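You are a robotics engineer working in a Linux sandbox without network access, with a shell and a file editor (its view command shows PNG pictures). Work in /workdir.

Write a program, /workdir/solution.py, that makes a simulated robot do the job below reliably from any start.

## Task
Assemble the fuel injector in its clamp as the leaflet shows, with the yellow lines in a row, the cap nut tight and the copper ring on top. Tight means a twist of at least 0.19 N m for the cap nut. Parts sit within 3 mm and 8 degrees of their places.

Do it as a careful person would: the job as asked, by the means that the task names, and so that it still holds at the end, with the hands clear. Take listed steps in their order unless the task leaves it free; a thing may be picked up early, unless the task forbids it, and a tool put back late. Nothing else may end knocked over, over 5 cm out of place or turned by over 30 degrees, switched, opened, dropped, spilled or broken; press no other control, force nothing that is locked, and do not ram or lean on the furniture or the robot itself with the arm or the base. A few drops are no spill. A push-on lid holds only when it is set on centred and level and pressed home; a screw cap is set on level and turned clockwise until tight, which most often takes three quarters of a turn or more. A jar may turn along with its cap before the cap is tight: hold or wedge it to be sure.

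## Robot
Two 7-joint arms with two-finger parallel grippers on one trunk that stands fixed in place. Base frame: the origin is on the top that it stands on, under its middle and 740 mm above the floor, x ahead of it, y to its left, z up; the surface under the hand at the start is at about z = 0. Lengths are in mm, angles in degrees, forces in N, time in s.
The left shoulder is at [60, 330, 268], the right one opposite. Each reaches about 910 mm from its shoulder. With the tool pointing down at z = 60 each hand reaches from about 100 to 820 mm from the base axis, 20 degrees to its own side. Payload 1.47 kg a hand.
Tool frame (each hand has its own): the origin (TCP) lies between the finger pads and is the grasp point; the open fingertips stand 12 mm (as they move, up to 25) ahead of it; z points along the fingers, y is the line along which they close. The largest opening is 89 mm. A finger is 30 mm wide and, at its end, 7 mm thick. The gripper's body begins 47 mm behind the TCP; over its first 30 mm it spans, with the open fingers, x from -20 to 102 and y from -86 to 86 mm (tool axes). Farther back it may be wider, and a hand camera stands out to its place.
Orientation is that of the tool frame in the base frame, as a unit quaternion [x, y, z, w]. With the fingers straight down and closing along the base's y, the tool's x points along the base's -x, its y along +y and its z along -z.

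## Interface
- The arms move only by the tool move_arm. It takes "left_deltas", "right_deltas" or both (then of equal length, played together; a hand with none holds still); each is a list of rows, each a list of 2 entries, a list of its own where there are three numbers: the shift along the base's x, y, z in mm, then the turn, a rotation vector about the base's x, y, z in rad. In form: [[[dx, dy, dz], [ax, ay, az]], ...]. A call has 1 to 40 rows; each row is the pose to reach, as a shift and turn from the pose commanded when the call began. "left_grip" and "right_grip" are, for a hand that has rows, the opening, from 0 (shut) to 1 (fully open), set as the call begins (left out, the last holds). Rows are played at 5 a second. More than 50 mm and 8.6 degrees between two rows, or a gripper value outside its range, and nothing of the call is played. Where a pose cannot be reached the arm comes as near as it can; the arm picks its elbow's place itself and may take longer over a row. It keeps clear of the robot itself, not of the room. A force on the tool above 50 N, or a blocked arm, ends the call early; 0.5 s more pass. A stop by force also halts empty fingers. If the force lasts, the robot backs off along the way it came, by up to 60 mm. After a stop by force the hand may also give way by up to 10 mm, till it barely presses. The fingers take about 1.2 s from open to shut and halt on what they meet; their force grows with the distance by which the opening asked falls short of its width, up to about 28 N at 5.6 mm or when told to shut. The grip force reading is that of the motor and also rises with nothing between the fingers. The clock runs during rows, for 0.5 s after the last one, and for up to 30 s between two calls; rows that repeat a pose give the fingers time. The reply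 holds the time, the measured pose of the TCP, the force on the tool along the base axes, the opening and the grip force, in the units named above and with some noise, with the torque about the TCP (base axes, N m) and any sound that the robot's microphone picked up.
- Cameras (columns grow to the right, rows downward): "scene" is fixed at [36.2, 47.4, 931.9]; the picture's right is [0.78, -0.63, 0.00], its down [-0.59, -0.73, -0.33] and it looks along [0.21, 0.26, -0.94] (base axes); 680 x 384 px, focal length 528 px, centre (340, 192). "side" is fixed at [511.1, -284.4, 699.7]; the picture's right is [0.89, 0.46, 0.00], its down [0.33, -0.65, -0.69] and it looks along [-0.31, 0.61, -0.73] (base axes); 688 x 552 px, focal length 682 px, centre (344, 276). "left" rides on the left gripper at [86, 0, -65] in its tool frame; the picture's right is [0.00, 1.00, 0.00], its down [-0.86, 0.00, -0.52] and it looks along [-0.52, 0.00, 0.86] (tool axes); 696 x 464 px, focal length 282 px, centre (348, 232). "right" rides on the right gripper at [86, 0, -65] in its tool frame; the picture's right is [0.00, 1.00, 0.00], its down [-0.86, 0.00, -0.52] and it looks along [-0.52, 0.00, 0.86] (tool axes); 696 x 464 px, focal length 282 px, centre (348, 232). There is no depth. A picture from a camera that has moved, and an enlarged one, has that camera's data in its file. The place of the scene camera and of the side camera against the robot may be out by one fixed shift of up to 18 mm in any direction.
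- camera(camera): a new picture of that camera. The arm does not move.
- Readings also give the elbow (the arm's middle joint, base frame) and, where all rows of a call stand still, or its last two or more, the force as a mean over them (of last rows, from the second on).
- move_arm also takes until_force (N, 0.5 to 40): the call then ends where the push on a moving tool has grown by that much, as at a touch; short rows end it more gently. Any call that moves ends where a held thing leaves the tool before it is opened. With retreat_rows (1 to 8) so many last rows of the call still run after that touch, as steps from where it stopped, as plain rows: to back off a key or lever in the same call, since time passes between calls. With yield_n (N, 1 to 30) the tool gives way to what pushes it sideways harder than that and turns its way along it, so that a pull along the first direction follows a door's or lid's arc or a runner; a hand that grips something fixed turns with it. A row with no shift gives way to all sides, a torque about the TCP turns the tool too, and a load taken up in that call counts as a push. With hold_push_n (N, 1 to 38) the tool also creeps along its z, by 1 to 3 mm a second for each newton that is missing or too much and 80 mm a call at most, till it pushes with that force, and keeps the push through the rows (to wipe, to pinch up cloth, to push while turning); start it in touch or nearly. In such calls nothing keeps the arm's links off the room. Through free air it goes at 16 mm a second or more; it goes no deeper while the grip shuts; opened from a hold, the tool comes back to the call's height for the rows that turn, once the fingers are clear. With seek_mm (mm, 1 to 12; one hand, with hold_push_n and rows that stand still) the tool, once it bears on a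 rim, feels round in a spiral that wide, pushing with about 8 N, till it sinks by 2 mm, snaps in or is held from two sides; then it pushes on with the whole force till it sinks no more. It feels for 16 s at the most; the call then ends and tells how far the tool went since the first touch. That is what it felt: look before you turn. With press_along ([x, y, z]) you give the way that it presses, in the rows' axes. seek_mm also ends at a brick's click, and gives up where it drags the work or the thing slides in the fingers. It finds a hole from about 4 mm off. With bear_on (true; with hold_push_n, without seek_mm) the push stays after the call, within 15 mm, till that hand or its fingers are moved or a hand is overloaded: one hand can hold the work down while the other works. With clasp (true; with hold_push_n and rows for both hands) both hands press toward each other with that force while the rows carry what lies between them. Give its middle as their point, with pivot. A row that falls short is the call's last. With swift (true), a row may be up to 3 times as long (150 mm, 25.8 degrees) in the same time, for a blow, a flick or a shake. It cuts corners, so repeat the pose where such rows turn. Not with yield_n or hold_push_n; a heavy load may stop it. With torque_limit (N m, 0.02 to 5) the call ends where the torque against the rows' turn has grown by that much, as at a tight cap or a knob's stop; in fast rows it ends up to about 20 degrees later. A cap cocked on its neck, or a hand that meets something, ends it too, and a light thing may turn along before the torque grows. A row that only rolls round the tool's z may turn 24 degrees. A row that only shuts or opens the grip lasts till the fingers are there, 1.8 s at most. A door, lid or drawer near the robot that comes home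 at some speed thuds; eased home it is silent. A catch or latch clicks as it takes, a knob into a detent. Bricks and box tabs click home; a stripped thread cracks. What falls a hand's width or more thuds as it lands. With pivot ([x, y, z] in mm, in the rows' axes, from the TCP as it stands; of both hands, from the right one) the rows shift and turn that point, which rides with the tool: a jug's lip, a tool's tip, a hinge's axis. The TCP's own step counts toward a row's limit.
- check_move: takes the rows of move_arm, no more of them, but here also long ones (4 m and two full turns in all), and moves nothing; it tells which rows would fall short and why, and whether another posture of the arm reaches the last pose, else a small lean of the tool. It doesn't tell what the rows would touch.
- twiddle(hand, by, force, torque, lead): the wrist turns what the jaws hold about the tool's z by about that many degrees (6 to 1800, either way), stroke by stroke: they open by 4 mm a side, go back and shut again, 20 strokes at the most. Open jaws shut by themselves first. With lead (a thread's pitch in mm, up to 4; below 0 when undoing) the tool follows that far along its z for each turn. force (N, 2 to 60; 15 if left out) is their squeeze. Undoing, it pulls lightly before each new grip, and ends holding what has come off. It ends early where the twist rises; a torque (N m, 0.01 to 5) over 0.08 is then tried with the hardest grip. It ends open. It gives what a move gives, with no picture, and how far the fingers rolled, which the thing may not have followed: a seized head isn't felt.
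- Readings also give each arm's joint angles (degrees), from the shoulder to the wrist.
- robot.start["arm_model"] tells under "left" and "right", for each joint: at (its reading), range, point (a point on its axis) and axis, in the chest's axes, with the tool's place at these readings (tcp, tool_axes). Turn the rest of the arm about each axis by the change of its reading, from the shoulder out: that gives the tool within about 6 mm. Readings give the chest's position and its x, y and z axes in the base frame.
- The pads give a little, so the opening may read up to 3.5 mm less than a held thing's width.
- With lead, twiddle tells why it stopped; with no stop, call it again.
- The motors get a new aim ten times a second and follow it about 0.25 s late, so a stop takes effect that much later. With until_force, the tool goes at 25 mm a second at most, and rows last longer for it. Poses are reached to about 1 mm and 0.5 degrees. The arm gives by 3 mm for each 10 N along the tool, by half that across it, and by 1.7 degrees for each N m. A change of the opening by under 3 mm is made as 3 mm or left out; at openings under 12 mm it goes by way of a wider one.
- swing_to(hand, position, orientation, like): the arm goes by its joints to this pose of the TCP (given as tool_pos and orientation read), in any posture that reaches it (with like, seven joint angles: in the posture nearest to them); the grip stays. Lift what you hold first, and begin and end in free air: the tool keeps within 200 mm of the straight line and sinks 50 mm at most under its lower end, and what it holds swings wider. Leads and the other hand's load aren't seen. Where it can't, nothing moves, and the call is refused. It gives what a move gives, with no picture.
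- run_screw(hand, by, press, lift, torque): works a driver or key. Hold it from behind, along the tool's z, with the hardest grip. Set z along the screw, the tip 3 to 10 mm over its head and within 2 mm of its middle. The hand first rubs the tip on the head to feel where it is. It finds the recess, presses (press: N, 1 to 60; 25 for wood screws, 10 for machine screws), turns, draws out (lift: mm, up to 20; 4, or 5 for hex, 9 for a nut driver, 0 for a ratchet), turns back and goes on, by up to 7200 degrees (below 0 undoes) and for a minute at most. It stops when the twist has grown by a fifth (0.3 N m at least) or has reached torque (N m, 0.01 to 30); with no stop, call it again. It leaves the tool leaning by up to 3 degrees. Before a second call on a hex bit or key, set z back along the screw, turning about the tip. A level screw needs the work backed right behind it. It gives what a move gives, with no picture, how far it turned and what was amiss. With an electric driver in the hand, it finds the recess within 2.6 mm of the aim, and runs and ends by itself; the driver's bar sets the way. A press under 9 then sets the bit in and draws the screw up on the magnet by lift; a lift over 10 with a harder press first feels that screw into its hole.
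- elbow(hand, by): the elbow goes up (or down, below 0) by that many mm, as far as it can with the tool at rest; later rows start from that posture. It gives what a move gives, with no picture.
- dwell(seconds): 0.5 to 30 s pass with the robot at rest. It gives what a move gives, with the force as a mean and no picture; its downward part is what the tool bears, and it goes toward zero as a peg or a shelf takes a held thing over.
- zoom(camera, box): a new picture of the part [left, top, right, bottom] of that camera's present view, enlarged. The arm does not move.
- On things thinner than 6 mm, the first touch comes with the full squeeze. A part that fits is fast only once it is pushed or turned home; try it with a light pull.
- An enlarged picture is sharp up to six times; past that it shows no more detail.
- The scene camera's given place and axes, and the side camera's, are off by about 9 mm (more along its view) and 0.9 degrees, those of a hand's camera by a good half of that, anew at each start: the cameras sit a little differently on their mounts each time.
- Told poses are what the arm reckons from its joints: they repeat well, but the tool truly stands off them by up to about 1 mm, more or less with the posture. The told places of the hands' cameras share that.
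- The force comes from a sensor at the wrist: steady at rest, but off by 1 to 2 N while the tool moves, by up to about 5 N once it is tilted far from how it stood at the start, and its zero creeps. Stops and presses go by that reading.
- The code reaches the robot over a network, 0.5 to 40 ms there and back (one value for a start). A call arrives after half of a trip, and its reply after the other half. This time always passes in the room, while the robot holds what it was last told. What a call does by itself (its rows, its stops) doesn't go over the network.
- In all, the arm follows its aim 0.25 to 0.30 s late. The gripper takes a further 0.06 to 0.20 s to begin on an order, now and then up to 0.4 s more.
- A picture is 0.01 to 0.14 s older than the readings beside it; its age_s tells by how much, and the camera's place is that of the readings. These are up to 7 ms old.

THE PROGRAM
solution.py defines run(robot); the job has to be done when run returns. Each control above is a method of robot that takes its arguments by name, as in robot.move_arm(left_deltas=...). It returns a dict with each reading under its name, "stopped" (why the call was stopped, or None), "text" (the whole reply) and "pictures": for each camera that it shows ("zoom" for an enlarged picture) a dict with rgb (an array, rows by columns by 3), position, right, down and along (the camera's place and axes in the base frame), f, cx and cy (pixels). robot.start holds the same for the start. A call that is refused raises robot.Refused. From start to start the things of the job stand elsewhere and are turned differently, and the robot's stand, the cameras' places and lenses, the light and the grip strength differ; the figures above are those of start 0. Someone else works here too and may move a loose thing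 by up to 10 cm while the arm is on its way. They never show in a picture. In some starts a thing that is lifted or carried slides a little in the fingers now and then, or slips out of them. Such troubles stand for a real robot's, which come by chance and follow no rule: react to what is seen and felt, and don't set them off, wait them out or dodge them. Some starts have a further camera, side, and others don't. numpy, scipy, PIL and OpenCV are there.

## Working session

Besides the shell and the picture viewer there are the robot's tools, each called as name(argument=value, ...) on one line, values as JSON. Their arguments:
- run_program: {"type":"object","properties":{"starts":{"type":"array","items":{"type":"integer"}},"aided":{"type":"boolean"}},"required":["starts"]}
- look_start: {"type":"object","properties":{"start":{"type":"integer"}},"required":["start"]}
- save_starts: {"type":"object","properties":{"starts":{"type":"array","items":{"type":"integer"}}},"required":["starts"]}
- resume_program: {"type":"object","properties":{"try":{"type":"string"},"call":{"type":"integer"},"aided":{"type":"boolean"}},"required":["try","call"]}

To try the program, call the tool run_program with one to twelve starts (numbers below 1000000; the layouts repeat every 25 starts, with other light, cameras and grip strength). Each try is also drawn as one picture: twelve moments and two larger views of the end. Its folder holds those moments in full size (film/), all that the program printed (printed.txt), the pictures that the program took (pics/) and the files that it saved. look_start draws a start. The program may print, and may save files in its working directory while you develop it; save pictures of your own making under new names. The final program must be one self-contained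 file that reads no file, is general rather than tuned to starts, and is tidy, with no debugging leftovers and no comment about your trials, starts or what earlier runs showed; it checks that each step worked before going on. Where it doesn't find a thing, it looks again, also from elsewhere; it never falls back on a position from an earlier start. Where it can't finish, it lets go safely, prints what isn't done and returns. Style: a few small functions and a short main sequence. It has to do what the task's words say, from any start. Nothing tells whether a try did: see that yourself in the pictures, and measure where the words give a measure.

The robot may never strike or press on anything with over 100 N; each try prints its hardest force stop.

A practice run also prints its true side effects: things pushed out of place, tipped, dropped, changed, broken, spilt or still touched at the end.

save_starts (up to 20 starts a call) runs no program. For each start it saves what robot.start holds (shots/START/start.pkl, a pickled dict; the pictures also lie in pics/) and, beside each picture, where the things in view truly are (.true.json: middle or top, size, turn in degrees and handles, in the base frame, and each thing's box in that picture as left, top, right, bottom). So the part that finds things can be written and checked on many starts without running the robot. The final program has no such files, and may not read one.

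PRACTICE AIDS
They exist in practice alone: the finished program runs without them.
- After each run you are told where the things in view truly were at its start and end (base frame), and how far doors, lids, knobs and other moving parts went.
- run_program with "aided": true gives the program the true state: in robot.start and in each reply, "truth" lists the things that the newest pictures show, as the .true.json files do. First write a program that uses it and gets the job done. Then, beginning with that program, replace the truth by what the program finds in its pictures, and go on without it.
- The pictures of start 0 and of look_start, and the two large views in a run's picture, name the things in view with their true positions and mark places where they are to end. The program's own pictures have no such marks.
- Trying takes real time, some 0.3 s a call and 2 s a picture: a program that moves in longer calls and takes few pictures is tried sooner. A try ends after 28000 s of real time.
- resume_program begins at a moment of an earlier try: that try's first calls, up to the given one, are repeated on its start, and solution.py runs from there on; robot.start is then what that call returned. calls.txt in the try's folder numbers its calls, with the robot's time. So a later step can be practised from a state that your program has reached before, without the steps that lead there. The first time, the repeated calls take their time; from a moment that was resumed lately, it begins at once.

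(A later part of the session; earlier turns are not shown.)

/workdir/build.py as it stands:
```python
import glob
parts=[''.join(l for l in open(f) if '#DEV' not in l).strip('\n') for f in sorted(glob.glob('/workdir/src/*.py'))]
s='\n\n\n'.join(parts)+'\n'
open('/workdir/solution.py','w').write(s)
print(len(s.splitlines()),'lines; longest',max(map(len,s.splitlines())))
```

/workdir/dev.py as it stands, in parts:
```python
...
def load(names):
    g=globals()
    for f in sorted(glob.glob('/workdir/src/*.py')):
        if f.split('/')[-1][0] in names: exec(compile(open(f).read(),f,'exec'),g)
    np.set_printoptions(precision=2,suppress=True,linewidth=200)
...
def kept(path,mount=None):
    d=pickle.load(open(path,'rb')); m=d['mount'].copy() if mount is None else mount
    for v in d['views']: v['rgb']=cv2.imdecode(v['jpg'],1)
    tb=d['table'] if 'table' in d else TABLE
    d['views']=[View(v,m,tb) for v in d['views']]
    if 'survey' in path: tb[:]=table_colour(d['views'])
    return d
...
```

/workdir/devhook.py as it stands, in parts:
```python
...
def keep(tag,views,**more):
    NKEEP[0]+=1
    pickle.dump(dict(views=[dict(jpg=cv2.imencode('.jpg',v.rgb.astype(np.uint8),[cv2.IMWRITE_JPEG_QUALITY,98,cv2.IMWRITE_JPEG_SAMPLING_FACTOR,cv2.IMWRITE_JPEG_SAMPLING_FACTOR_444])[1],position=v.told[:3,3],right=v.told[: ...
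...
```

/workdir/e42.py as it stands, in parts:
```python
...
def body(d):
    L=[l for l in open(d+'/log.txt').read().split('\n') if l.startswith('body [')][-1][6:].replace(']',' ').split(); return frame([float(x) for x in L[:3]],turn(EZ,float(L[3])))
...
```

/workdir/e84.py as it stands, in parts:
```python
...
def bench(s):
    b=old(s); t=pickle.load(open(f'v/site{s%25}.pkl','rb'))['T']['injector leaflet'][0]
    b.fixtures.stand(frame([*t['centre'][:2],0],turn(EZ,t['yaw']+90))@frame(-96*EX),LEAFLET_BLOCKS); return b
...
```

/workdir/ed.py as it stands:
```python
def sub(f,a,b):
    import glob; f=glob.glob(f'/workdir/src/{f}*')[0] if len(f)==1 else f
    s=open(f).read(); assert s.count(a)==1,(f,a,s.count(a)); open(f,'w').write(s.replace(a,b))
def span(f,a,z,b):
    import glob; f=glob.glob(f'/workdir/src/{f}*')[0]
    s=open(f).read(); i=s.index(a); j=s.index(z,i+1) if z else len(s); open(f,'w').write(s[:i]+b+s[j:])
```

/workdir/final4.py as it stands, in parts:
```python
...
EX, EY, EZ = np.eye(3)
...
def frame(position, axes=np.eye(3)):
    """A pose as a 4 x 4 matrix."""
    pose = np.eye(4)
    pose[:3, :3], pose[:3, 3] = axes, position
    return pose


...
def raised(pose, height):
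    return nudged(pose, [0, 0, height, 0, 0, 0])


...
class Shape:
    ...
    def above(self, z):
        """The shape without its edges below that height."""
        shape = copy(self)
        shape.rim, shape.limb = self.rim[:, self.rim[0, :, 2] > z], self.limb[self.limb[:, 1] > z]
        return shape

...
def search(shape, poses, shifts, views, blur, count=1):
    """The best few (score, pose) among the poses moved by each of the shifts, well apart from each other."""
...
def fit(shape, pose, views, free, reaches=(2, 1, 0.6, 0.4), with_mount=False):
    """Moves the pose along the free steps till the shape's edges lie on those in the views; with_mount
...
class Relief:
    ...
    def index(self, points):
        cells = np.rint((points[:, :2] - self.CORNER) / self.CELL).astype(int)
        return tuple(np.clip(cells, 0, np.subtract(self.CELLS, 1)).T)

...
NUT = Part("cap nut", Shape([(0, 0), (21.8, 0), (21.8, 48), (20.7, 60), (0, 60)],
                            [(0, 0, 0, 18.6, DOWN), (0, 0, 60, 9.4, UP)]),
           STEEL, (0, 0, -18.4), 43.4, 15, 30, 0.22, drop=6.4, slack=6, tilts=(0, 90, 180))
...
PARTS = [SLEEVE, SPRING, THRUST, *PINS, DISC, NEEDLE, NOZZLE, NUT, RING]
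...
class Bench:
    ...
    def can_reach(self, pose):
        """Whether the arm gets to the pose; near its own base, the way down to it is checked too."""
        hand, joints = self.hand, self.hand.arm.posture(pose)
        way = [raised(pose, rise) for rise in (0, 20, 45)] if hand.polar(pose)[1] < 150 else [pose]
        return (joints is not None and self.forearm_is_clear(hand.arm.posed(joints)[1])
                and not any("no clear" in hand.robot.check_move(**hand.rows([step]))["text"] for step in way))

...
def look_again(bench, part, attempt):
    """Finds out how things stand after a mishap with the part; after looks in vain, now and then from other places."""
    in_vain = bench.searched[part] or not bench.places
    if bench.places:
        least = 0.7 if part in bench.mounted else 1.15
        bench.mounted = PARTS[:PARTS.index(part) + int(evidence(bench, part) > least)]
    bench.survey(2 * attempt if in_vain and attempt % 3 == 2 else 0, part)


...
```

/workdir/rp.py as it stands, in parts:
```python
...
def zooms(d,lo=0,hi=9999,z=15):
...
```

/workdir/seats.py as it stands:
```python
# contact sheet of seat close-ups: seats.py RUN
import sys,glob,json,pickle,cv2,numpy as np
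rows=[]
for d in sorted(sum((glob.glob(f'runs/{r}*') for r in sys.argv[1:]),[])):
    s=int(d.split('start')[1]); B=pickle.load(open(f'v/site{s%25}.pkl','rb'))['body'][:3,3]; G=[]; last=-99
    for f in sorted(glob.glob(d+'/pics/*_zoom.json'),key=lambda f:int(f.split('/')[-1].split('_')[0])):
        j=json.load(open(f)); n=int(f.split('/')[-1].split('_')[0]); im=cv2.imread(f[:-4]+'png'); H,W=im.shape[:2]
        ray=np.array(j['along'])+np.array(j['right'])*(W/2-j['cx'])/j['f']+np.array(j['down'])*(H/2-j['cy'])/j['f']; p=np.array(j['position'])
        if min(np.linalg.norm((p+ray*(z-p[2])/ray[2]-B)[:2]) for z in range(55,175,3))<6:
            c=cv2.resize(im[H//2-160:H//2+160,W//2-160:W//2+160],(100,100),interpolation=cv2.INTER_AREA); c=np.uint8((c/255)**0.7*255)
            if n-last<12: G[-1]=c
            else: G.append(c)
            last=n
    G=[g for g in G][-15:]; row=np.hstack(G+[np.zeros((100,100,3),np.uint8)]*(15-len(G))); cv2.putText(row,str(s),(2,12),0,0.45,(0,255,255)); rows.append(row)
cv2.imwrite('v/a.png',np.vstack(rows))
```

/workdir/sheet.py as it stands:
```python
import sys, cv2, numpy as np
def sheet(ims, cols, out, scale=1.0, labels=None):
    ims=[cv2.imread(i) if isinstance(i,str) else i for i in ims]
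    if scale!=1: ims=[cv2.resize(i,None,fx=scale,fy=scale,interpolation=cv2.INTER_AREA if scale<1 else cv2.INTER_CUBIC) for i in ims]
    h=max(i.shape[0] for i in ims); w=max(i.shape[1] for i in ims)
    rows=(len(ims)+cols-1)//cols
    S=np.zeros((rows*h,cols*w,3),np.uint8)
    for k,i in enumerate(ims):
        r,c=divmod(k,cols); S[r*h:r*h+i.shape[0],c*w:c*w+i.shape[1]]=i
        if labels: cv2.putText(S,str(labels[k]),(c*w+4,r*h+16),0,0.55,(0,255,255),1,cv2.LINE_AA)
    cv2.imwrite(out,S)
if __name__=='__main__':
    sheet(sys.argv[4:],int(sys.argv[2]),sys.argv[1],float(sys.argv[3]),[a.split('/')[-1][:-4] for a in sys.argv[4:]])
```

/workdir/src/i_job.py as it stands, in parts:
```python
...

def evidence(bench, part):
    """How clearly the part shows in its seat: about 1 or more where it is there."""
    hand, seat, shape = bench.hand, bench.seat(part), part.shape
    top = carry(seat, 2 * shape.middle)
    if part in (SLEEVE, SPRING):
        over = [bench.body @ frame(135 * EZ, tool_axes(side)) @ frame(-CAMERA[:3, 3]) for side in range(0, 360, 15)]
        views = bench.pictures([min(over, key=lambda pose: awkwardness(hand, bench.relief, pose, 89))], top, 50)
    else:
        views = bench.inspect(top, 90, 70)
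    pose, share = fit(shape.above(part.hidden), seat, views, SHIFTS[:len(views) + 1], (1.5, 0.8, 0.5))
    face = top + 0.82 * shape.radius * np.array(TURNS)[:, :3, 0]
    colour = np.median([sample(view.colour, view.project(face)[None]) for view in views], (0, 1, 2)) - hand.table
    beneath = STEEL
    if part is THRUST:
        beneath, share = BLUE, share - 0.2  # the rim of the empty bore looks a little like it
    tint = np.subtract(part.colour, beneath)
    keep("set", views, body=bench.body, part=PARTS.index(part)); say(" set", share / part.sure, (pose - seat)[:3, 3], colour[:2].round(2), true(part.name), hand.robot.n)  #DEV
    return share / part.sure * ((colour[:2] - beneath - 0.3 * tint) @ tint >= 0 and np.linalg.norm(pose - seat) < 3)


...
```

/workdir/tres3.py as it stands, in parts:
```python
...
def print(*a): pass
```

run_program(starts=[4021,4000,4019,4013,4024,4005])

```text
start 4021: the program ran to its end; ended at 688 s after 468 calls; force stops 0; side effects: none; picture: runs/067_start4021/film.png
truly, at the start (base frame, mm): spacer sleeve middle [192.0, 543.0, 7.0], turned 160.0 degrees; spring middle [177.0, 278.0, 16.0], turned 56.0 degrees; thrust piece middle [359.0, 269.0, 10.0], turned -99.0 degrees; stop disc middle [135.0, 158.0, 6.0], turned 76.0 degrees; nozzle needle middle [316.0, 571.0, 31.0], turned -104.0 degrees; nozzle middle [244.0, 211.0, 30.0], turned -66.0 degrees; copper ring middle [317.0, 194.0, 18.0], turned -104.0 degrees; cap nut middle [132.0, 86.0, 22.0], turned -72.0 degrees; corroded disc middle [405.0, -111.0, 37.0], turned -92.0 degrees; valve bonnet middle [296.0, -68.0, 23.0], turned -92.0 degrees; ring peg middle [317.0, 194.0, 11.0], turned -104.0 degrees; new disc middle [282.0, -203.0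, 37.0], turned -92.0 degrees; injector leaflet middle [538.0, 310.0, 133.0], turned -92.0 degrees
truly, at the end (base frame, mm): spacer sleeve middle [289.0, 342.0, 51.0], turned 102.0 degrees; spring middle [290.0, 342.0, 73.0], turned 83.0 degrees; thrust piece middle [289.0, 342.0, 90.0], turned -74.0 degrees; stop disc middle [289.0, 343.0, 106.0], turned -92.0 degrees; nozzle needle middle [289.0, 342.0, 127.0], turned -151.0 degrees; nozzle middle [289.0, 343.0, 142.0], turned -92.0 degrees; copper ring middle [289.0, 343.0, 144.0], turned -77.0 degrees; cap nut middle [289.0, 342.0, 112.0], turned -26.0 degrees; ring peg middle [317.0, 194.0, 11.0], turned -104.0 degrees; injector leaflet middle [538.0, 310.0, 133.0], turned -92.0 degrees; parts holder middle [331.0, 516.0, 14.0], turned -105.0 degrees; valve leaflet middle [560.0, -387.0, 133.0], turned -92.0 degrees; new disc middle [282.0, -203.0, 37.0], turned -92.0 degrees; scrap tray middle [280.0, -583.0, 15.0], turned -92.0 degrees; corroded disc middle [405.0, -111.0, 37.0], turned -92.0 degrees
The injector is assembled and its cap nut is tight.

start 4000: the program ran to its end; ended at 1610 s after 1018 calls; force stops 0; side effects: none; picture: runs/067_start4000/film.png
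truly, at the start (base frame, mm): spacer sleeve middle [420.0, 277.0, 7.0], turned -21.0 degrees; spring middle [311.0, 501.0, 16.0], turned -36.0 degrees; thrust piece middle [203.0, 150.0, 10.0], turned -31.0 degrees; dowel pin middle [293.0, 373.0, 19.0], turned -80.0 degrees; dowel pin middle [301.0, 323.0, 19.0], turned -80.0 degrees; stop disc middle [250.0, 86.0, 6.0], turned -87.0 degrees; nozzle needle middle [285.0, 422.0, 31.0], turned -80.0 degrees; nozzle middle [130.0, 230.0, 30.0], turned 79.0 degrees; copper ring middle [268.0, -50.0, 18.0], turned -79.0 degrees; cap nut middle [108.0, 109.0, 22.0], turned 108.0 degrees; injector leaflet middle [564.0, 182.0, 133.0], turned -97.0 degrees; ring peg middle [268.0, -50.0, 11.0], turned -79.0 degrees; parts holder middle [321.0, 377.0, 14.0], turned -80.0 degrees; valve bonnet middle [276.0, -201.0, 23.0], turned -95.0 degrees; corroded disc middle [383.0, -251.0, 37.0], turned -95.0 degrees
truly, at the end (base frame, mm): spacer sleeve middle [292.0, 209.0, 51.0], turned -5.0 degrees; spring middle [291.0, 209.0, 73.0], turned -114.0 degrees; thrust piece middle [291.0, 209.0, 90.0], turned -25.0 degrees; dowel pin middle [289.0, 221.0, 105.0], turned -102.0 degrees; dowel pin middle [287.0, 197.0, 105.0], turned -86.0 degrees; stop disc middle [292.0, 209.0, 106.0], turned -95.0 degrees; nozzle needle middle [292.0, 208.0, 127.0], turned -132.0 degrees; nozzle middle [292.0, 209.0, 142.0], turned -95.0 degrees; copper ring middle [292.0, 209.0, 144.0], turned -50.0 degrees; cap nut middle [292.0, 209.0, 112.0], turned -49.0 degrees; parts holder middle [321.0, 377.0, 14.0], turned -80.0 degrees; injector leaflet middle [564.0, 182.0, 133.0], turned -97.0 degrees; new disc middle [255.0, -335.0, 37.0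], turned -95.0 degrees; valve leaflet middle [523.0, -534.0, 133.0], turned -95.0 degrees; corroded disc middle [383.0, -251.0, 37.0], turned -95.0 degrees; ring peg middle [268.0, -50.0, 11.0], turned -79.0 degrees
The cap nut: it slipped out of the fingers.
The cap nut: it slipped out of the fingers.
The cap nut: the fingers met something on the way down.
The cap nut: the fingers met something on the way down.
The cap nut: the fingers met something on the way down.
The cap nut: the fingers met something on the way down.
The cap nut: the fingers met something on the way down.
The cap nut: the fingers met something on the way down.
The injector is assembled and its cap nut is tight.

start 4019: the program ran to its end; ended at 3097 s after 1482 calls; force stops 0; side effects: fi needle on the floor; picture: runs/067_start4019/film.png
truly, at the start (base frame, mm): spacer sleeve middle [416.0, 442.0, 7.0], turned -83.0 degrees; spring middle [176.0, 543.0, 16.0], turned -42.0 degrees; thrust piece middle [213.0, 154.0, 10.0], turned -123.0 degrees; dowel pin middle [288.0, 504.0, 19.0], turned -110.0 degrees; dowel pin middle [271.0, 457.0, 19.0], turned -110.0 degrees; stop disc middle [338.0, 204.0, 6.0], turned 159.0 degrees; nozzle needle middle [305.0, 551.0, 31.0], turned -110.0 degrees; nozzle middle [288.0, 146.0, 30.0], turned 76.0 degrees; copper ring middle [245.0, 59.0, 18.0], turned -67.0 degrees; cap nut middle [171.0, 383.0, 22.0], turned 129.0 degrees; injector leaflet middle [556.0, 288.0, 133.0], turned -91.0 degrees; parts holder middle [314.0, 495.0, 14.0], turned -110.0 degrees; ring peg middle [245.0, 59.0, 11.0], turned -67.0 degrees; valve bonnet middle [283.0, -95.0, 23.0], turned -94.0 degrees; corroded disc middle [390.0, -142.0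, 37.0], turned -94.0 degrees
truly, at the end (base frame, mm): spacer sleeve middle [289.0, 315.0, 51.0], turned -44.0 degrees; thrust piece middle [289.0, 314.0, 90.0], turned -80.0 degrees; stop disc middle [289.0, 315.0, 106.0], turned -94.0 degrees; nozzle needle middle [320.0, 306.0, -736.0], turned -112.0 degrees; nozzle middle [288.0, 146.0, 30.0], turned 76.0 degrees; copper ring middle [245.0, 59.0, 18.0], turned -67.0 degrees; cap nut middle [171.0, 383.0, 22.0], turned 129.0 degrees; ring peg middle [245.0, 59.0, 11.0], turned -67.0 degrees; valve bonnet middle [283.0, -95.0, 23.0], turned -94.0 degrees; corroded disc middle [390.0, -142.0, 37.0], turned -94.0 degrees; new disc middle [265.0, -230.0, 37.0], turned -94.0 degrees; valve leaflet middle [537.0, -422.0, 133.0], turned -94.0 degrees; injector leaflet middle [556.0, 288.0, 133.0], turned -91.0 degrees; scrap tray middle [251.0, -609.0, 15.0], turned -94.0 degrees
The spacer sleeve: it is no longer where it was.
The nozzle needle: it slipped out of the fingers.
The nozzle needle: it was not found.
The nozzle needle: it was not found.
The nozzle needle: it was not found.
The nozzle needle: it was not found.
The nozzle needle: it was not found.
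The nozzle needle: it was not found.
The nozzle needle: it was not found.
The nozzle needle: it was not found.
The nozzle needle: it was not found.
The nozzle needle: it was not found.
The nozzle needle: it was not found.
The nozzle needle: it was not found.
The nozzle needle: it was not found.
The nozzle needle: it was not found.
Not mounted: nozzle needle, nozzle, cap nut, copper ring

start 4013: the program ran to its end; ended at 797 s after 514 calls; force stops 0; side effects: none; picture: runs/067_start4013/film.png
truly, at the start (base frame, mm): spacer sleeve middle [474.0, 467.0, 23.0], turned 30.0 degrees; spring middle [501.0, 422.0, 16.0], turned -168.0 degrees; thrust piece middle [373.0, 132.0, 10.0], turned -76.0 degrees; dowel pin middle [417.0, 465.0, 19.0], turned -106.0 degrees; dowel pin middle [403.0, 417.0, 19.0], turned -106.0 degrees; stop disc middle [254.0, 259.0, 6.0], turned 176.0 degrees; nozzle needle middle [431.0, 513.0, 31.0], turned -106.0 degrees; nozzle middle [190.0, 332.0, 30.0], turned 77.0 degrees; copper ring middle [172.0, 161.0, 18.0], turned -66.0 degrees; cap nut middle [254.0, 147.0, 22.0], turned 17.0 degrees; parts holder middle [444.0, 457.0, 14.0], turned -106.0 degrees; injector leaflet middle [621.0, 224.0, 133.0], turned -103.0 degrees; corroded disc middle [378.0, -216.0, 37.0], turned -103.0 degrees; valve bonnet middle [280.0, -152.0, 23.0], turned -103.0 degrees
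truly, at the end (base frame, mm): spacer sleeve middle [351.0, 252.0, 51.0], turned -47.0 degrees; spring middle [351.0, 252.0, 73.0], turned -159.0 degrees; thrust piece middle [351.0, 252.0, 90.0], turned -58.0 degrees; dowel pin middle [349.0, 265.0, 105.0], turned -134.0 degrees; dowel pin middle [344.0, 241.0, 105.0], turned -134.0 degrees; stop disc middle [351.0, 252.0, 106.0], turned -103.0 degrees; nozzle needle middle [350.0, 252.0, 127.0], turned -149.0 degrees; nozzle middle [351.0, 252.0, 142.0], turned -102.0 degrees; copper ring middle [350.0, 252.0, 144.0], turned -20.0 degrees; cap nut middle [350.0, 252.0, 112.0], turned 49.0 degrees; injector leaflet middle [621.0, 224.0, 133.0], turned -103.0 degrees; valve leaflet middle [478.0, -515.0, 133.0], turned -103.0 degrees; ring peg middle [172.0, 161.0, 11.0], turned -66.0 degrees; parts holder middle [444.0, 457.0, 14.0], turned -106.0 degrees; new disc middle [240.0, -282.0, 37.0], turned -103.0 degrees; corroded disc middle [378.0, -216.0, 37.0], turned -103.0 degrees
The cap nut: it slipped out of the fingers.
The injector is assembled and its cap nut is tight.

start 4024: the program ran to its end; ended at 649 s after 440 calls; force stops 0; side effects: none; picture: runs/067_start4024/film.png
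truly, at the start (base frame, mm): spacer sleeve middle [414.0, 276.0, 7.0], turned -1.0 degrees; spring middle [343.0, 432.0, 16.0], turned 37.0 degrees; thrust piece middle [389.0, 442.0, 10.0], turned -45.0 degrees; dowel pin middle [219.0, 501.0, 19.0], turned -78.0 degrees; dowel pin middle [229.0, 452.0, 19.0], turned -78.0 degrees; stop disc middle [160.0, 301.0, 6.0], turned 139.0 degrees; nozzle needle middle [209.0, 550.0, 31.0], turned -78.0 degrees; nozzle middle [161.0, 414.0, 30.0], turned 118.0 degrees; copper ring middle [372.0, 184.0, 18.0], turned -72.0 degrees; cap nut middle [136.0, 212.0, 22.0], turned 9.0 degrees; corroded disc middle [475.0, -89.0, 37.0], turned -82.0 degrees; valve bonnet middle [360.0, -65.0, 23.0], turned -82.0 degrees; parts holder middle [246.0, 506.0, 14.0], turned -78.0 degrees; ring peg middle [372.0, 184.0, 11.0], turned -72.0 degrees; new disc middle [370.0, -200.0, 37.0], turned -82.0 degrees
truly, at the end (base frame, mm): spacer sleeve middle [282.0, 337.0, 51.0], turned 26.0 degrees; spring middle [282.0, 337.0, 73.0], turned 32.0 degrees; thrust piece middle [282.0, 337.0, 90.0], turned 8.0 degrees; dowel pin middle [277.0, 349.0, 105.0], turned -115.0 degrees; dowel pin middle [280.0, 325.0, 105.0], turned -99.0 degrees; stop disc middle [282.0, 338.0, 106.0], turned -81.0 degrees; nozzle needle middle [282.0, 338.0, 127.0], turned -130.0 degrees; nozzle middle [282.0, 338.0, 142.0], turned -82.0 degrees; copper ring middle [283.0, 338.0, 144.0], turned -36.0 degrees; cap nut middle [282.0, 338.0, 112.0], turned 28.0 degrees; injector leaflet middle [530.0, 384.0, 133.0], turned -81.0 degrees; parts holder middle [246.0, 506.0, 14.0], turned -79.0 degrees; ring peg middle [372.0, 184.0, 11.0], turned -72.0 degrees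; new disc middle [370.0, -200.0, 37.0], turned -82.0 degrees; scrap tray middle [434.0, -575.0, 15.0], turned -82.0 degrees
The injector is assembled and its cap nut is tight.

start 4005: the program ran to its end; ended at 949 s after 557 calls; force stops 0; side effects: none; picture: runs/067_start4005/film.png
truly, at the start (base frame, mm): spacer sleeve middle [75.0, 696.0, 7.0], turned -85.0 degrees; spring middle [57.0, 435.0, 16.0], turned 147.0 degrees; thrust piece middle [258.0, 457.0, 10.0], turned 166.0 degrees; dowel pin middle [171.0, 551.0, 19.0], turned -97.0 degrees; stop disc middle [333.0, 237.0, 6.0], turned -160.0 degrees; nozzle needle middle [183.0, 650.0, 31.0], turned -97.0 degrees; nozzle middle [155.0, 279.0, 30.0], turned -86.0 degrees; copper ring middle [247.0, 199.0, 18.0], turned -104.0 degrees; cap nut middle [123.0, 43.0, 22.0], turned 48.0 degrees; corroded disc middle [339.0, -35.0, 37.0], turned -85.0 degrees; valve bonnet middle [226.0, -4.0, 23.0], turned -85.0 degrees; parts holder middle [205.0, 597.0, 14.0], turned -97.0 degrees; new disc middle [227.0, -139.0, 37.0], turned -85.0 degrees; ring peg middle [247.0, 199.0, 11.0], turned -104.0 degrees
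truly, at the end (base frame, mm): spacer sleeve middle [172.0, 404.0, 51.0], turned -137.0 degrees; spring middle [173.0, 404.0, 73.0], turned 95.0 degrees; thrust piece middle [173.0, 403.0, 90.0], turned 127.0 degrees; stop disc middle [173.0, 403.0, 106.0], turned -86.0 degrees; nozzle needle middle [173.0, 403.0, 127.0], turned -137.0 degrees; nozzle middle [174.0, 403.0, 142.0], turned -85.0 degrees; copper ring middle [174.0, 403.0, 144.0], turned -40.0 degrees; cap nut middle [173.0, 403.0, 112.0], turned -46.0 degrees; injector leaflet middle [403.0, 534.0, 133.0], turned -82.0 degrees; parts holder middle [205.0, 597.0, 14.0], turned -97.0 degrees; ring peg middle [247.0, 199.0, 11.0], turned -104.0 degrees; valve leaflet middle [523.0, -291.0, 133.0], turned -85.0 degrees; scrap tray middle [267.0, -517.0, 15.0], turned -85.0 degrees; new disc middle [227.0, -139.0, 37.0], turned -85.0 degrees
The cap nut: it did not get tight.
The injector is assembled and its cap nut is tight.
```

```bash
cd /workdir; python - <<'EOF'
from rp import *
zooms('067_start4019',55,135)
EOF
ls runs/067_start4019/film; grep -n "" runs/067_start4019/calls.txt | sed -n '1,3p'
```

```text
56 z314 [275 375] | 60 z185 [417 442] | 65 z185 [415 442] | 71 z114 [418 447] | 80 z234 [283 315] | 86 92 95 98 102 105 108 113 z186 [394 493] | 117 z185 [394 493] | 125 z114 [398 491] | 
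00_0s.png
01_49s.png
02_125s.png
03_244s.png
04_375s.png
05_608s.png
06_1083s.png
07_1338s.png
08_1670s.png
09_2078s.png
10_2614s.png
11_3097s.png
1:1 1.3 s move_arm
2:2 4.6 s swing_to
3:3 6.9 s swing_to
```

View /workdir/runs/067_start4019/film.png

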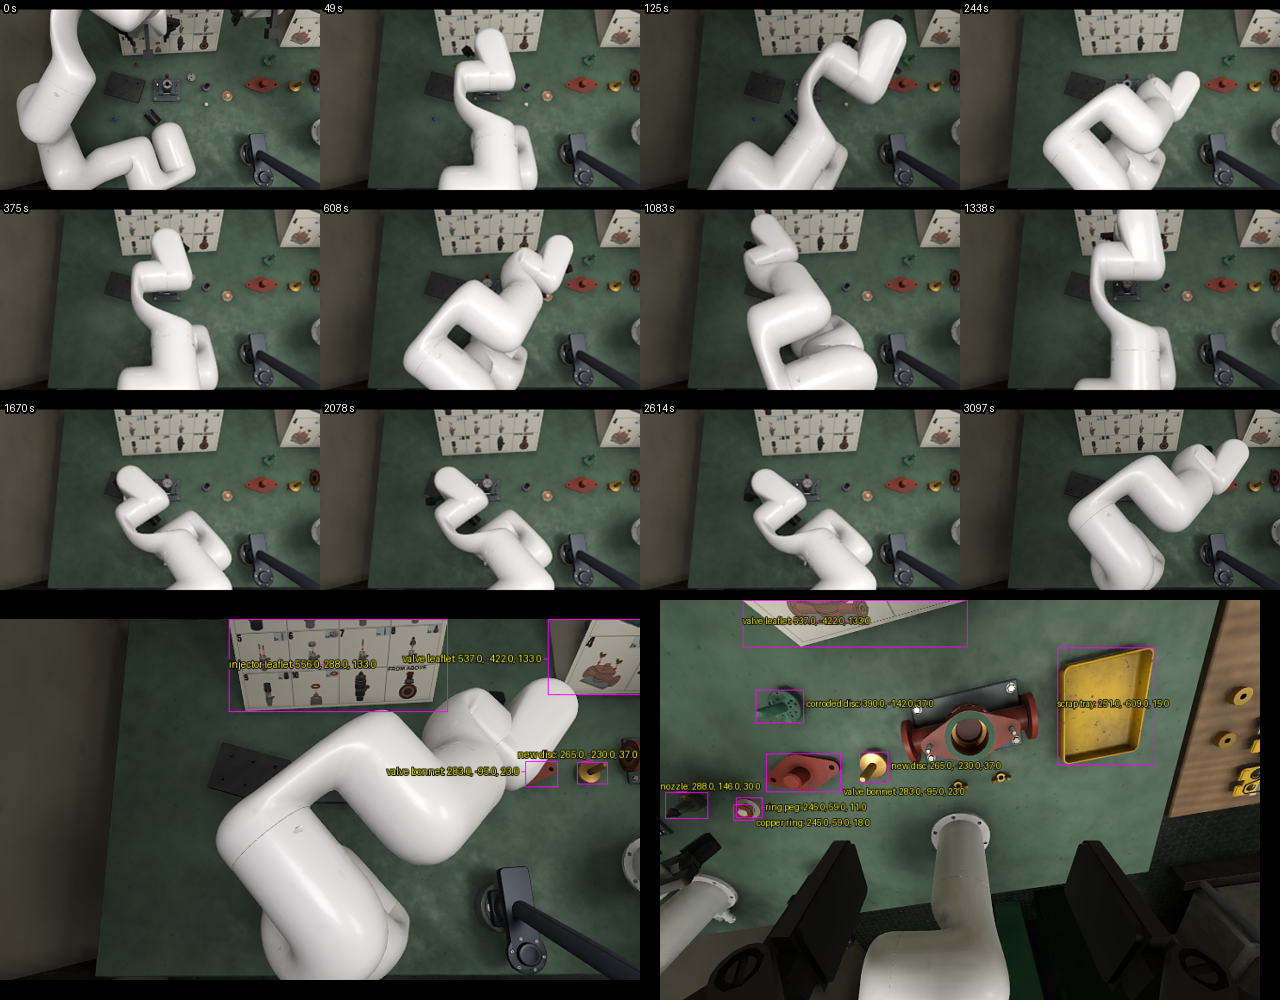

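```bash
cd /workdir; cmp solution.py final4.py && echo same; python - <<'EOF'
from rp import *
zooms('067_start4019',360,440)
EOF
awk '$2>430 && $2<540' runs/067_start4019/calls.txt | sed 's/ s / /; s/move_arm/m/; s/swing_to/S/; s/check_move/c/' | tr '\n' ';'
```

```text
same
362 z209 [293 553] | 366 z209 [304 540] | 372 z157 [294 542] | 387 z286 [214 252] | 391 z287 [226 389] | 396 401 404 407 410 413 416 421 z210 [293 553] | 425 z210 [303 540] | 429 z183 [310 -60] | 433 z184 [312 -62] | 437 z205 [278 152] | 
329 430.9 S;330 432.3 S;331 433.0 m;332 433.0 zoom;333 434.9 m;334 435.1 c;335 435.1 c;336 436.8 S;337 437.6 m;338 437.6 zoom;339 441.0 m;340 441.8 m;341 442.5 m;342 443.3 m;343 444.6 m;344 445.8 m;345 447.1 m;346 448.3 S;347 449.4 m;348 450.2 m;349 451.9 S;350 452.7 m;351 454.6 m;352 454.7 zoom;353 456.8 S;354 458.2 S;355 458.9 m;356 458.9 zoom;357 461.2 S;358 462.9 S;359 465.2 m;360 465.2 camera;361 466.4 m;362 468.3 S;363 469.2 S;364 472.6 m;365 472.6 camera;366 474.1 S;367 474.8 m;368 474.8 camera;369 476.5 S;370 477.3 m;371 477.3 camera;372 479.0 S;373 479.7 m;374 479.7 camera;375 481.4 S;376 482.1 m;377 482.2 camera;378 484.7 S;379 485.5 m;380 485.5 camera;381 518.1 S;382 519.5 S;383 520.2 m;384 520.2 zoom;385 522.4 S;386 523.8 S;387 524.5 m;388 524.5 zoom;389 527.4 S;390 529.8 S;391 531.4 m;392 531.4 zoom;393 533.4 S;394 534.8 S;395 535.6 m;396 535.6 zoom;
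```

```bash
cd /workdir && python - <<'EOF' | tr '|' '\n' | awk 'NF>=4{print $(NF-3),$(NF-2),$(NF-1),$NF}' | tr '\n' '|' | cut -c1-2500
from rp import *
zooms('067_start4000',430,1200,22)
EOF
echo; grep -n twiddle runs/067_start4005/calls.txt | tr '\n' ';'; grep twiddle runs/067_start40{21,13,24,00}/calls.txt | tr '\n' ';'
```

```text
430 z276 [278 278]|434 z276 [223 194]|464 z201 [100 105]|468 z200 [103 111]|z185 [ 96 105]|494 z276 [278 277]|498 z276 [224 194]|z197 [ 83 237]|z197 [ 87 246]|z110 [ 88 242]|565 z276 [223 194]|569 z276 [278 277]|z202 [ 76 239]|z197 [ 83 238]|z197 [ 85 246]|z110 [ 88 242]|647 z276 [278 277]|651 z277 [223 195]|z197 [ 82 238]|z198 [ 85 246]|z110 [ 86 241]|719 z276 [224 195]|723 z276 [278 276]|z201 [ 74 239]|z197 [ 80 238]|z197 [ 83 246]|z109 [ 84 241]|795 z276 [223 194]|799 z276 [278 277]|z197 [ 80 238]|z197 [ 83 246]|z109 [ 84 241]|865 z276 [223 195]|869 z276 [278 277]|z202 [ 74 239]|z197 [ 80 238]|z197 [ 83 245]|z109 [ 83 242]|941 z276 [222 194]|945 z276 [278 277]|z198 [ 77 236]|z197 [ 80 244]|z92 [ 82 241]|1004 z214 [227 569]|1008 z215 [227 560]|1016 z84 [234 570]|1042 z276 [278 277]|1046 z276 [223 195]|1049 z196 [274 -48]|1053 z196 [271 -56]|1059 z121 [275 -56]|1073 z279 [277 280]|1078 z280 [220 194]|

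461:461 600.6 s twiddle;462:462 669.0 s twiddle;463:463 671.7 s twiddle;464:464 673.7 s twiddle;465:465 675.8 s twiddle;507:507 808.6 s twiddle;508:508 876.7 s twiddle;509:509 899.0 s twiddle;runs/067_start4021/calls.txt:423 596.8 s twiddle;runs/067_start4021/calls.txt:424 635.4 s twiddle;runs/067_start4013/calls.txt:471 711.3 s twiddle;runs/067_start4013/calls.txt:472 749.2 s twiddle;runs/067_start4024/calls.txt:398 564.5 s twiddle;runs/067_start4024/calls.txt:399 602.6 s twiddle;runs/067_start4000/calls.txt:976 1525.5 s twiddle;runs/067_start4000/calls.txt:977 1563.8 s twiddle;
```

```bash
cd /workdir && for d in runs/*_start*; do n=${d##*start}; if (( n % 25 == 5 || n % 25 == 3 )); then c=$(grep -B1 twiddle $d/calls.txt 2>/dev/null | awk '/twiddle/{printf "%d ", $2-p} {p=$2}'); [ -n "$c" ] && echo $d $c; fi; done; sed -n '440,470p;495,515p' runs/067_start4005/calls.txt | sed 's/ s / /; s/move_arm/m/; s/swing_to/S/; s/check_move/c/' | tr '\n' ';'; echo; ls runs/067_start4005/film; grep -h -A1 "twiddle" runs/0[346]*_start{55,80,105,130,53,128}/log.txt 2>/dev/null | cut -c1-900 | head -4
```

```text
runs/036_start30 67 67 66 38
runs/037_start53 68 48
runs/045_start1003 67 49
runs/045_start1005 60 67 68 58
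runs/060_start128 68 79
runs/067_start4005 62 68 2 2 2 62 68 22
440 505.7 m;441 506.8 m;442 508.1 m;443 509.9 S;444 511.8 S;445 513.5 S;446 514.8 m;447 516.8 m;448 521.3 m;449 524.3 m;450 525.4 m;451 527.4 m;452 528.3 m;453 530.4 S;454 531.5 S;455 532.2 m;456 532.9 m;457 535.5 m;458 536.2 m;459 537.0 m;460 537.7 m;461 600.6 twiddle;462 669.0 twiddle;463 671.7 twiddle;464 673.7 twiddle;465 675.8 twiddle;466 676.9 m;467 678.6 m;468 679.6 m;469 680.7 S;470 681.5 m;495 709.0 S;496 709.8 m;497 709.8 camera;498 711.7 S;499 712.5 m;500 712.5 camera;501 738.3 m;502 740.4 S;503 741.9 S;504 742.6 m;505 743.3 m;506 745.9 m;507 808.6 twiddle;508 876.7 twiddle;509 899.0 twiddle;510 900.7 m;511 901.9 m;512 903.1 S;513 903.8 m;514 905.0 m;515 905.0 zoom;
00_0s.png
01_23s.png
02_89s.png
03_111s.png
04_140s.png
05_197s.png
06_244s.png
07_336s.png
08_414s.png
09_514s.png
10_877s.png
11_949s.png
 twiddle 1030.0 [207.7 394.5 130.8] T208 394 114 t0 y20 T209 394 142 t0 y-85 T209 394 106 t0 y-86 461
   text t: 660.0 | left_tool_pos: [207.7, 394.5, 130.8] | left_orientation: [-0.59, 0.807, -0.001, 0.001] | left_contact_force: [1.1, -0.3, -0.4] | left_mean force: [1.37, -0.26, -1.02] | left_torque: [0.05, 0.16, -0.01] | left_gripper_width: 66.2 | left_grasp_force: 0.1 | left_joint angles: [4.8, -80.9, -32.6, 178.3, -32.4, 82.2, -104.0] | left_elbow: [-219.0, 381.9, 357.9] | right_tool_pos: [299.6, -398.6, 329.9] | right_orientation: [0.99, -0.139, 0.001, 0.0] | right_contact_force: [0.5, -0.1, -0.1] | right_mean force: [0.45, -0.05, -0.05] | right_torque: [0.02, 0.08, 0.0] | right_gripper_width: 88.8 | right_grasp_force: 0.1 | right_joint angles: [-15.4, -45.4, -0.4, 137.4, -0.3, 88.0, 0.4] | right_elbow: [-106.0, -284.9, 510.8] | chest position: [0.0, 0.1, 267.9] | chest axes: [[1.0, 0.0, 0.0],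 [0.0, 1.0, 0.0], [0.0, 0.0, 1.0]] | head pan, tilt: [34.6, 61.9] | fingers rolled: 1030.0 
   STOP 462 twiddle the twist at the wrist rose to the torque asked for
 twiddle 386.0 [208.6 394.6 128.2] T208 394 112 t0 y-25 T209 394 142 t0 y-85 T209 394 106 t0 y-86 462
```

```bash
cd /workdir && grep -B3 -A0 "^ twiddle" runs/036_start30/log.txt | grep -v "^--" | sed 's/| right_tool_pos.*//; s/left_//g; s/| orientation[^|]*//; s/| contact[^|]*//' | cut -c1-260
```

```text
   POSTURE 439 [  36.   -1.   -3.  138.   10.   81. -106.] [52.5, -1.0, -19.5, 137.9, 9.5, 81.4, -106.3]
 entry [172.6 403.3 199. ] T173 403 199 t0 y-55 446
  peck [-0.3 -0.1 -0.2] T173 403 118 t0 y-55
 twiddle 460.0 [172.9 403.4 145.9] T173 403 116 t0 y-156 T173 403 142 t0 y-85 T173 403 106 t0 y-85 457
   text t: 616.8 | tool_pos: [172.9, 403.4, 145.9] | mean force: [0.03, 0.49, 0.42] | torque: [-0.08, 0.01, 0.0] | gripper_width: 67.2 | grasp_force: 0.1 | joint angles: [-14.3, -89.3, -19.0, 179.6, -19.0, 89.4, -22.5] | elbow: [-228.0, 275.1, 321.0] 
 twiddle 420.0 [172.8 403.4 145.7] T173 403 115 t0 y144 T173 403 142 t0 y-85 T173 403 106 t0 y-85 458
   text t: 683.9 | tool_pos: [172.8, 403.4, 145.7] | mean force: [0.16, 0.35, 0.34] | torque: [-0.05, 0.05, 0.01] | gripper_width: 67.2 | grasp_force: 0.0 | joint angles: [-17.5, -88.8, -17.4, 179.8, -16.7, 88.6, -25.8] | elbow: [-223.0, 257.0, 324.1] 
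 twiddle 420.0 [173.2 403.4 144.6] T173 403 113 t0 y84 T173 403 142 t0 y-85 T173 403 106 t0 y-85 459
   text t: 750.8 | tool_pos: [173.2, 403.4, 144.6] | mean force: [0.17, 0.27, 0.12] | torque: [-0.06, 0.04, 0.01] | gripper_width: 67.2 | grasp_force: 0.0 | joint angles: [-19.1, -87.1, -16.7, 179.7, -15.4, 87.5, -27.3] | elbow: [-219.1, 249.2, 333.0] 
   STOP 460 twiddle the twist at the wrist rose to the torque asked for
 twiddle 122.0 [172.9 403.3 144. ] T173 403 112 t0 y-49 T173 403 142 t0 y-85 T173 403 106 t0 y-85 460
```

```bash
cd /workdir && cat > solution.py <<'EOF'
def run(robot):
    def show(tag, r):
        print(tag, r.get("t"), [(t["centre"], t["tilt"]) for t in r.get("truth") or [] if "needle" in t["name"]])
    print(robot.start["left_tool_pos"], robot.start["left_gripper_width"], robot.start.get("stopped"))
    show("start", robot.start)
    for i in range(5):
        for c in ("left", "scene"):
            show(c, robot.camera(camera=c))
        if i:
            robot.dwell(seconds=0.5)
EOF
```

```text
(no output)
```

resume_program(try="067_start4019", call=346, aided=true)

```text
start 4019: the program ran to its end; ended at 453 s after 14 calls; force stops 0; side effects: fi needle on the floor; picture: runs/068_start4019/film.png
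truly, at the start (base frame, mm): spacer sleeve middle [416.0, 442.0, 7.0], turned -83.0 degrees; spring middle [176.0, 543.0, 16.0], turned -42.0 degrees; thrust piece middle [213.0, 154.0, 10.0], turned -123.0 degrees; dowel pin middle [288.0, 504.0, 19.0], turned -110.0 degrees; dowel pin middle [271.0, 457.0, 19.0], turned -110.0 degrees; stop disc middle [338.0, 204.0, 6.0], turned 159.0 degrees; nozzle needle middle [305.0, 551.0, 31.0], turned -110.0 degrees; nozzle middle [288.0, 146.0, 30.0], turned 76.0 degrees; copper ring middle [245.0, 59.0, 18.0], turned -67.0 degrees; cap nut middle [171.0, 383.0, 22.0], turned 129.0 degrees; injector leaflet middle [556.0, 288.0, 133.0], turned -91.0 degrees; parts holder middle [314.0, 495.0, 14.0], turned -110.0 degrees; ring peg middle [245.0, 59.0, 11.0], turned -67.0 degrees; valve bonnet middle [283.0, -95.0, 23.0], turned -94.0 degrees; corroded disc middle [390.0, -142.0, 37.0], turned -94.0 degrees
truly, at the end (base frame, mm): spacer sleeve middle [289.0, 315.0, 51.0], turned -44.0 degrees; thrust piece middle [289.0, 314.0, 90.0], turned -80.0 degrees; dowel pin middle [285.0, 327.0, 105.0], turned -144.0 degrees; dowel pin middle [284.0, 303.0, 105.0], turned -144.0 degrees; stop disc middle [289.0, 315.0, 106.0], turned -94.0 degrees; nozzle needle middle [323.0, 315.0, -736.0], turned 68.0 degrees; nozzle middle [288.0, 146.0, 30.0], turned 76.0 degrees; copper ring middle [245.0, 59.0, 18.0], turned -67.0 degrees; cap nut middle [171.0, 383.0, 22.0], turned 129.0 degrees; parts holder middle [314.0, 495.0, 14.0], turned -110.0 degrees; injector leaflet middle [556.0, 288.0, 133.0], turned -91.0 degrees; valve leaflet middle [537.0, -422.0, 133.0], turned -94.0 degrees; new disc middle [265.0, -230.0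, 37.0], turned -94.0 degrees; scrap tray middle [251.0, -609.0, 15.0], turned -94.0 degrees; corroded disc middle [390.0, -142.0, 37.0], turned -94.0 degrees; ring peg middle [245.0, 59.0, 11.0], turned -67.0 degrees
[331.6, 465.2, 145.4] 0.0 stopped (left hand): the held thing left the tool; the commanded pose is now the measured one
start 448.3 [([410.0, 672.0, 4.0], 90)]
left None [([411.0, 675.0, 4.0], 90)]
scene None [([416.0, 687.0, 4.0], 90)]
left None [([419.0, 696.0, 4.0], 90)]
scene None [([423.0, 705.0, 4.0], 90)]
left None [([483.0, 728.0, -733.0], 96)]
scene None [([483.0, 718.0, -735.0], 94)]
left None [([406.0, 519.0, -736.0], 90)]
scene None [([404.0, 512.0, -736.0], 90)]
left None [([351.0, 383.0, -736.0], 90)]
scene None [([349.0, 379.0, -736.0], 90)]
```

```bash
cd /workdir && python - <<'EOF'
from ed import *
sub('i','''def evidence(bench, part):
    """How clearly the part shows in its seat: about 1 or more where it is there."""''','''def evidence(bench, part, proud=0):
    """How clearly the part shows in its seat, or at most so far above it: about 1 or more where it is there."""''')
sub('i','''    pose, share = fit(shape.above(part.hidden), seat, views,''','''    seat = search(shape.above(part.hidden), [seat], np.outer(range(proud + 1), EZ), views, 0.6)[0][1]
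    pose, share = fit(shape.above(part.hidden), seat, views,''')
sub('j','''        bench.mounted = PARTS[:PARTS.index(part) + int(evidence(bench, part) > least)]
''','''        seated = evidence(bench, part, proud=7 if part is NUT else 0) > least
        bench.mounted = PARTS[:PARTS.index(part) + int(seated)]
''')
EOF
python build.py; cat > e85.py <<'EOF'
import dev; dev.load('abcdefghi'); from dev import *
class B:
    def seat(s,p): return s.body@frame(p.seat)
    def inspect(s,*a): return s.V
yes,no=[],[]
for f in sorted(glob.glob('runs/0[46]*/k*_set.pkl')):
    k=pickle.load(open(f,'rb'))
    if k['part']!=8: continue
    k=kept(f); b=B(); b.V=k['views']; b.hand=b; b.table=k['table']; t=k['truth']['cap nut'][0]['centre']; on=t[2]>100 and np.hypot(*(k['body'][:2,3]-t[:2]))<5
    b.body=raised(k['body'],-6*on); (yes if on else no).append([evidence(b,NUT,p) for p in (0,7)])
for n,a in (('on, 6 high',yes),('absent',no)): a=np.array(a); print(n,len(a),np.percentile(a,[0,10,50,90,100],axis=0).T)
EOF
time python e85.py
```

```text
1531 lines; longest 120Traceback (most recent call last):
  File "/workdir/e85.py", line 10, in <module>
    b.body=raised(k['body'],-6*on); (yes if on else no).append([evidence(b,NUT,p) for p in (0,7)])
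                                                                ~~~~~~~~^^^^^^^^^
  File "/workdir/src/i_job.py", line 253, in evidence
    keep("set", views, body=bench.body, part=PARTS.index(part)); say(" set", share / part.sure, (pose - seat)[:3, 3], colour[:2].round(2), true(part.name), hand.robot.n)  #DEV
                                                                                                                                                            ^^^^^^^^^^
AttributeError: 'B' object has no attribute 'robot'

real	0m0.980s
user	0m0.753s
sys	0m0.152s
```

```bash
cd /workdir && sed -i 's/b.hand=b;/b.hand=b.robot=b; b.n=0;/' e85.py && time python e85.py
```

```text
on, 6 high 30 [[0.   0.   0.88 1.09 1.19]
 [0.64 0.86 1.4  1.68 2.  ]]
absent 52 [[0.1  0.19 0.31 0.46 0.62]
 [0.   0.16 0.27 0.41 0.59]]
real	0m15.602s
user	0m13.197s
sys	0m1.695s
```

```bash
cd /workdir && python build.py && cp solution.py final5.py && python -c "import solution" && grep -c "say(\|keep(\|DEV" solution.py; python seats.py 067
```

```text
1531 lines; longest 120
0
```

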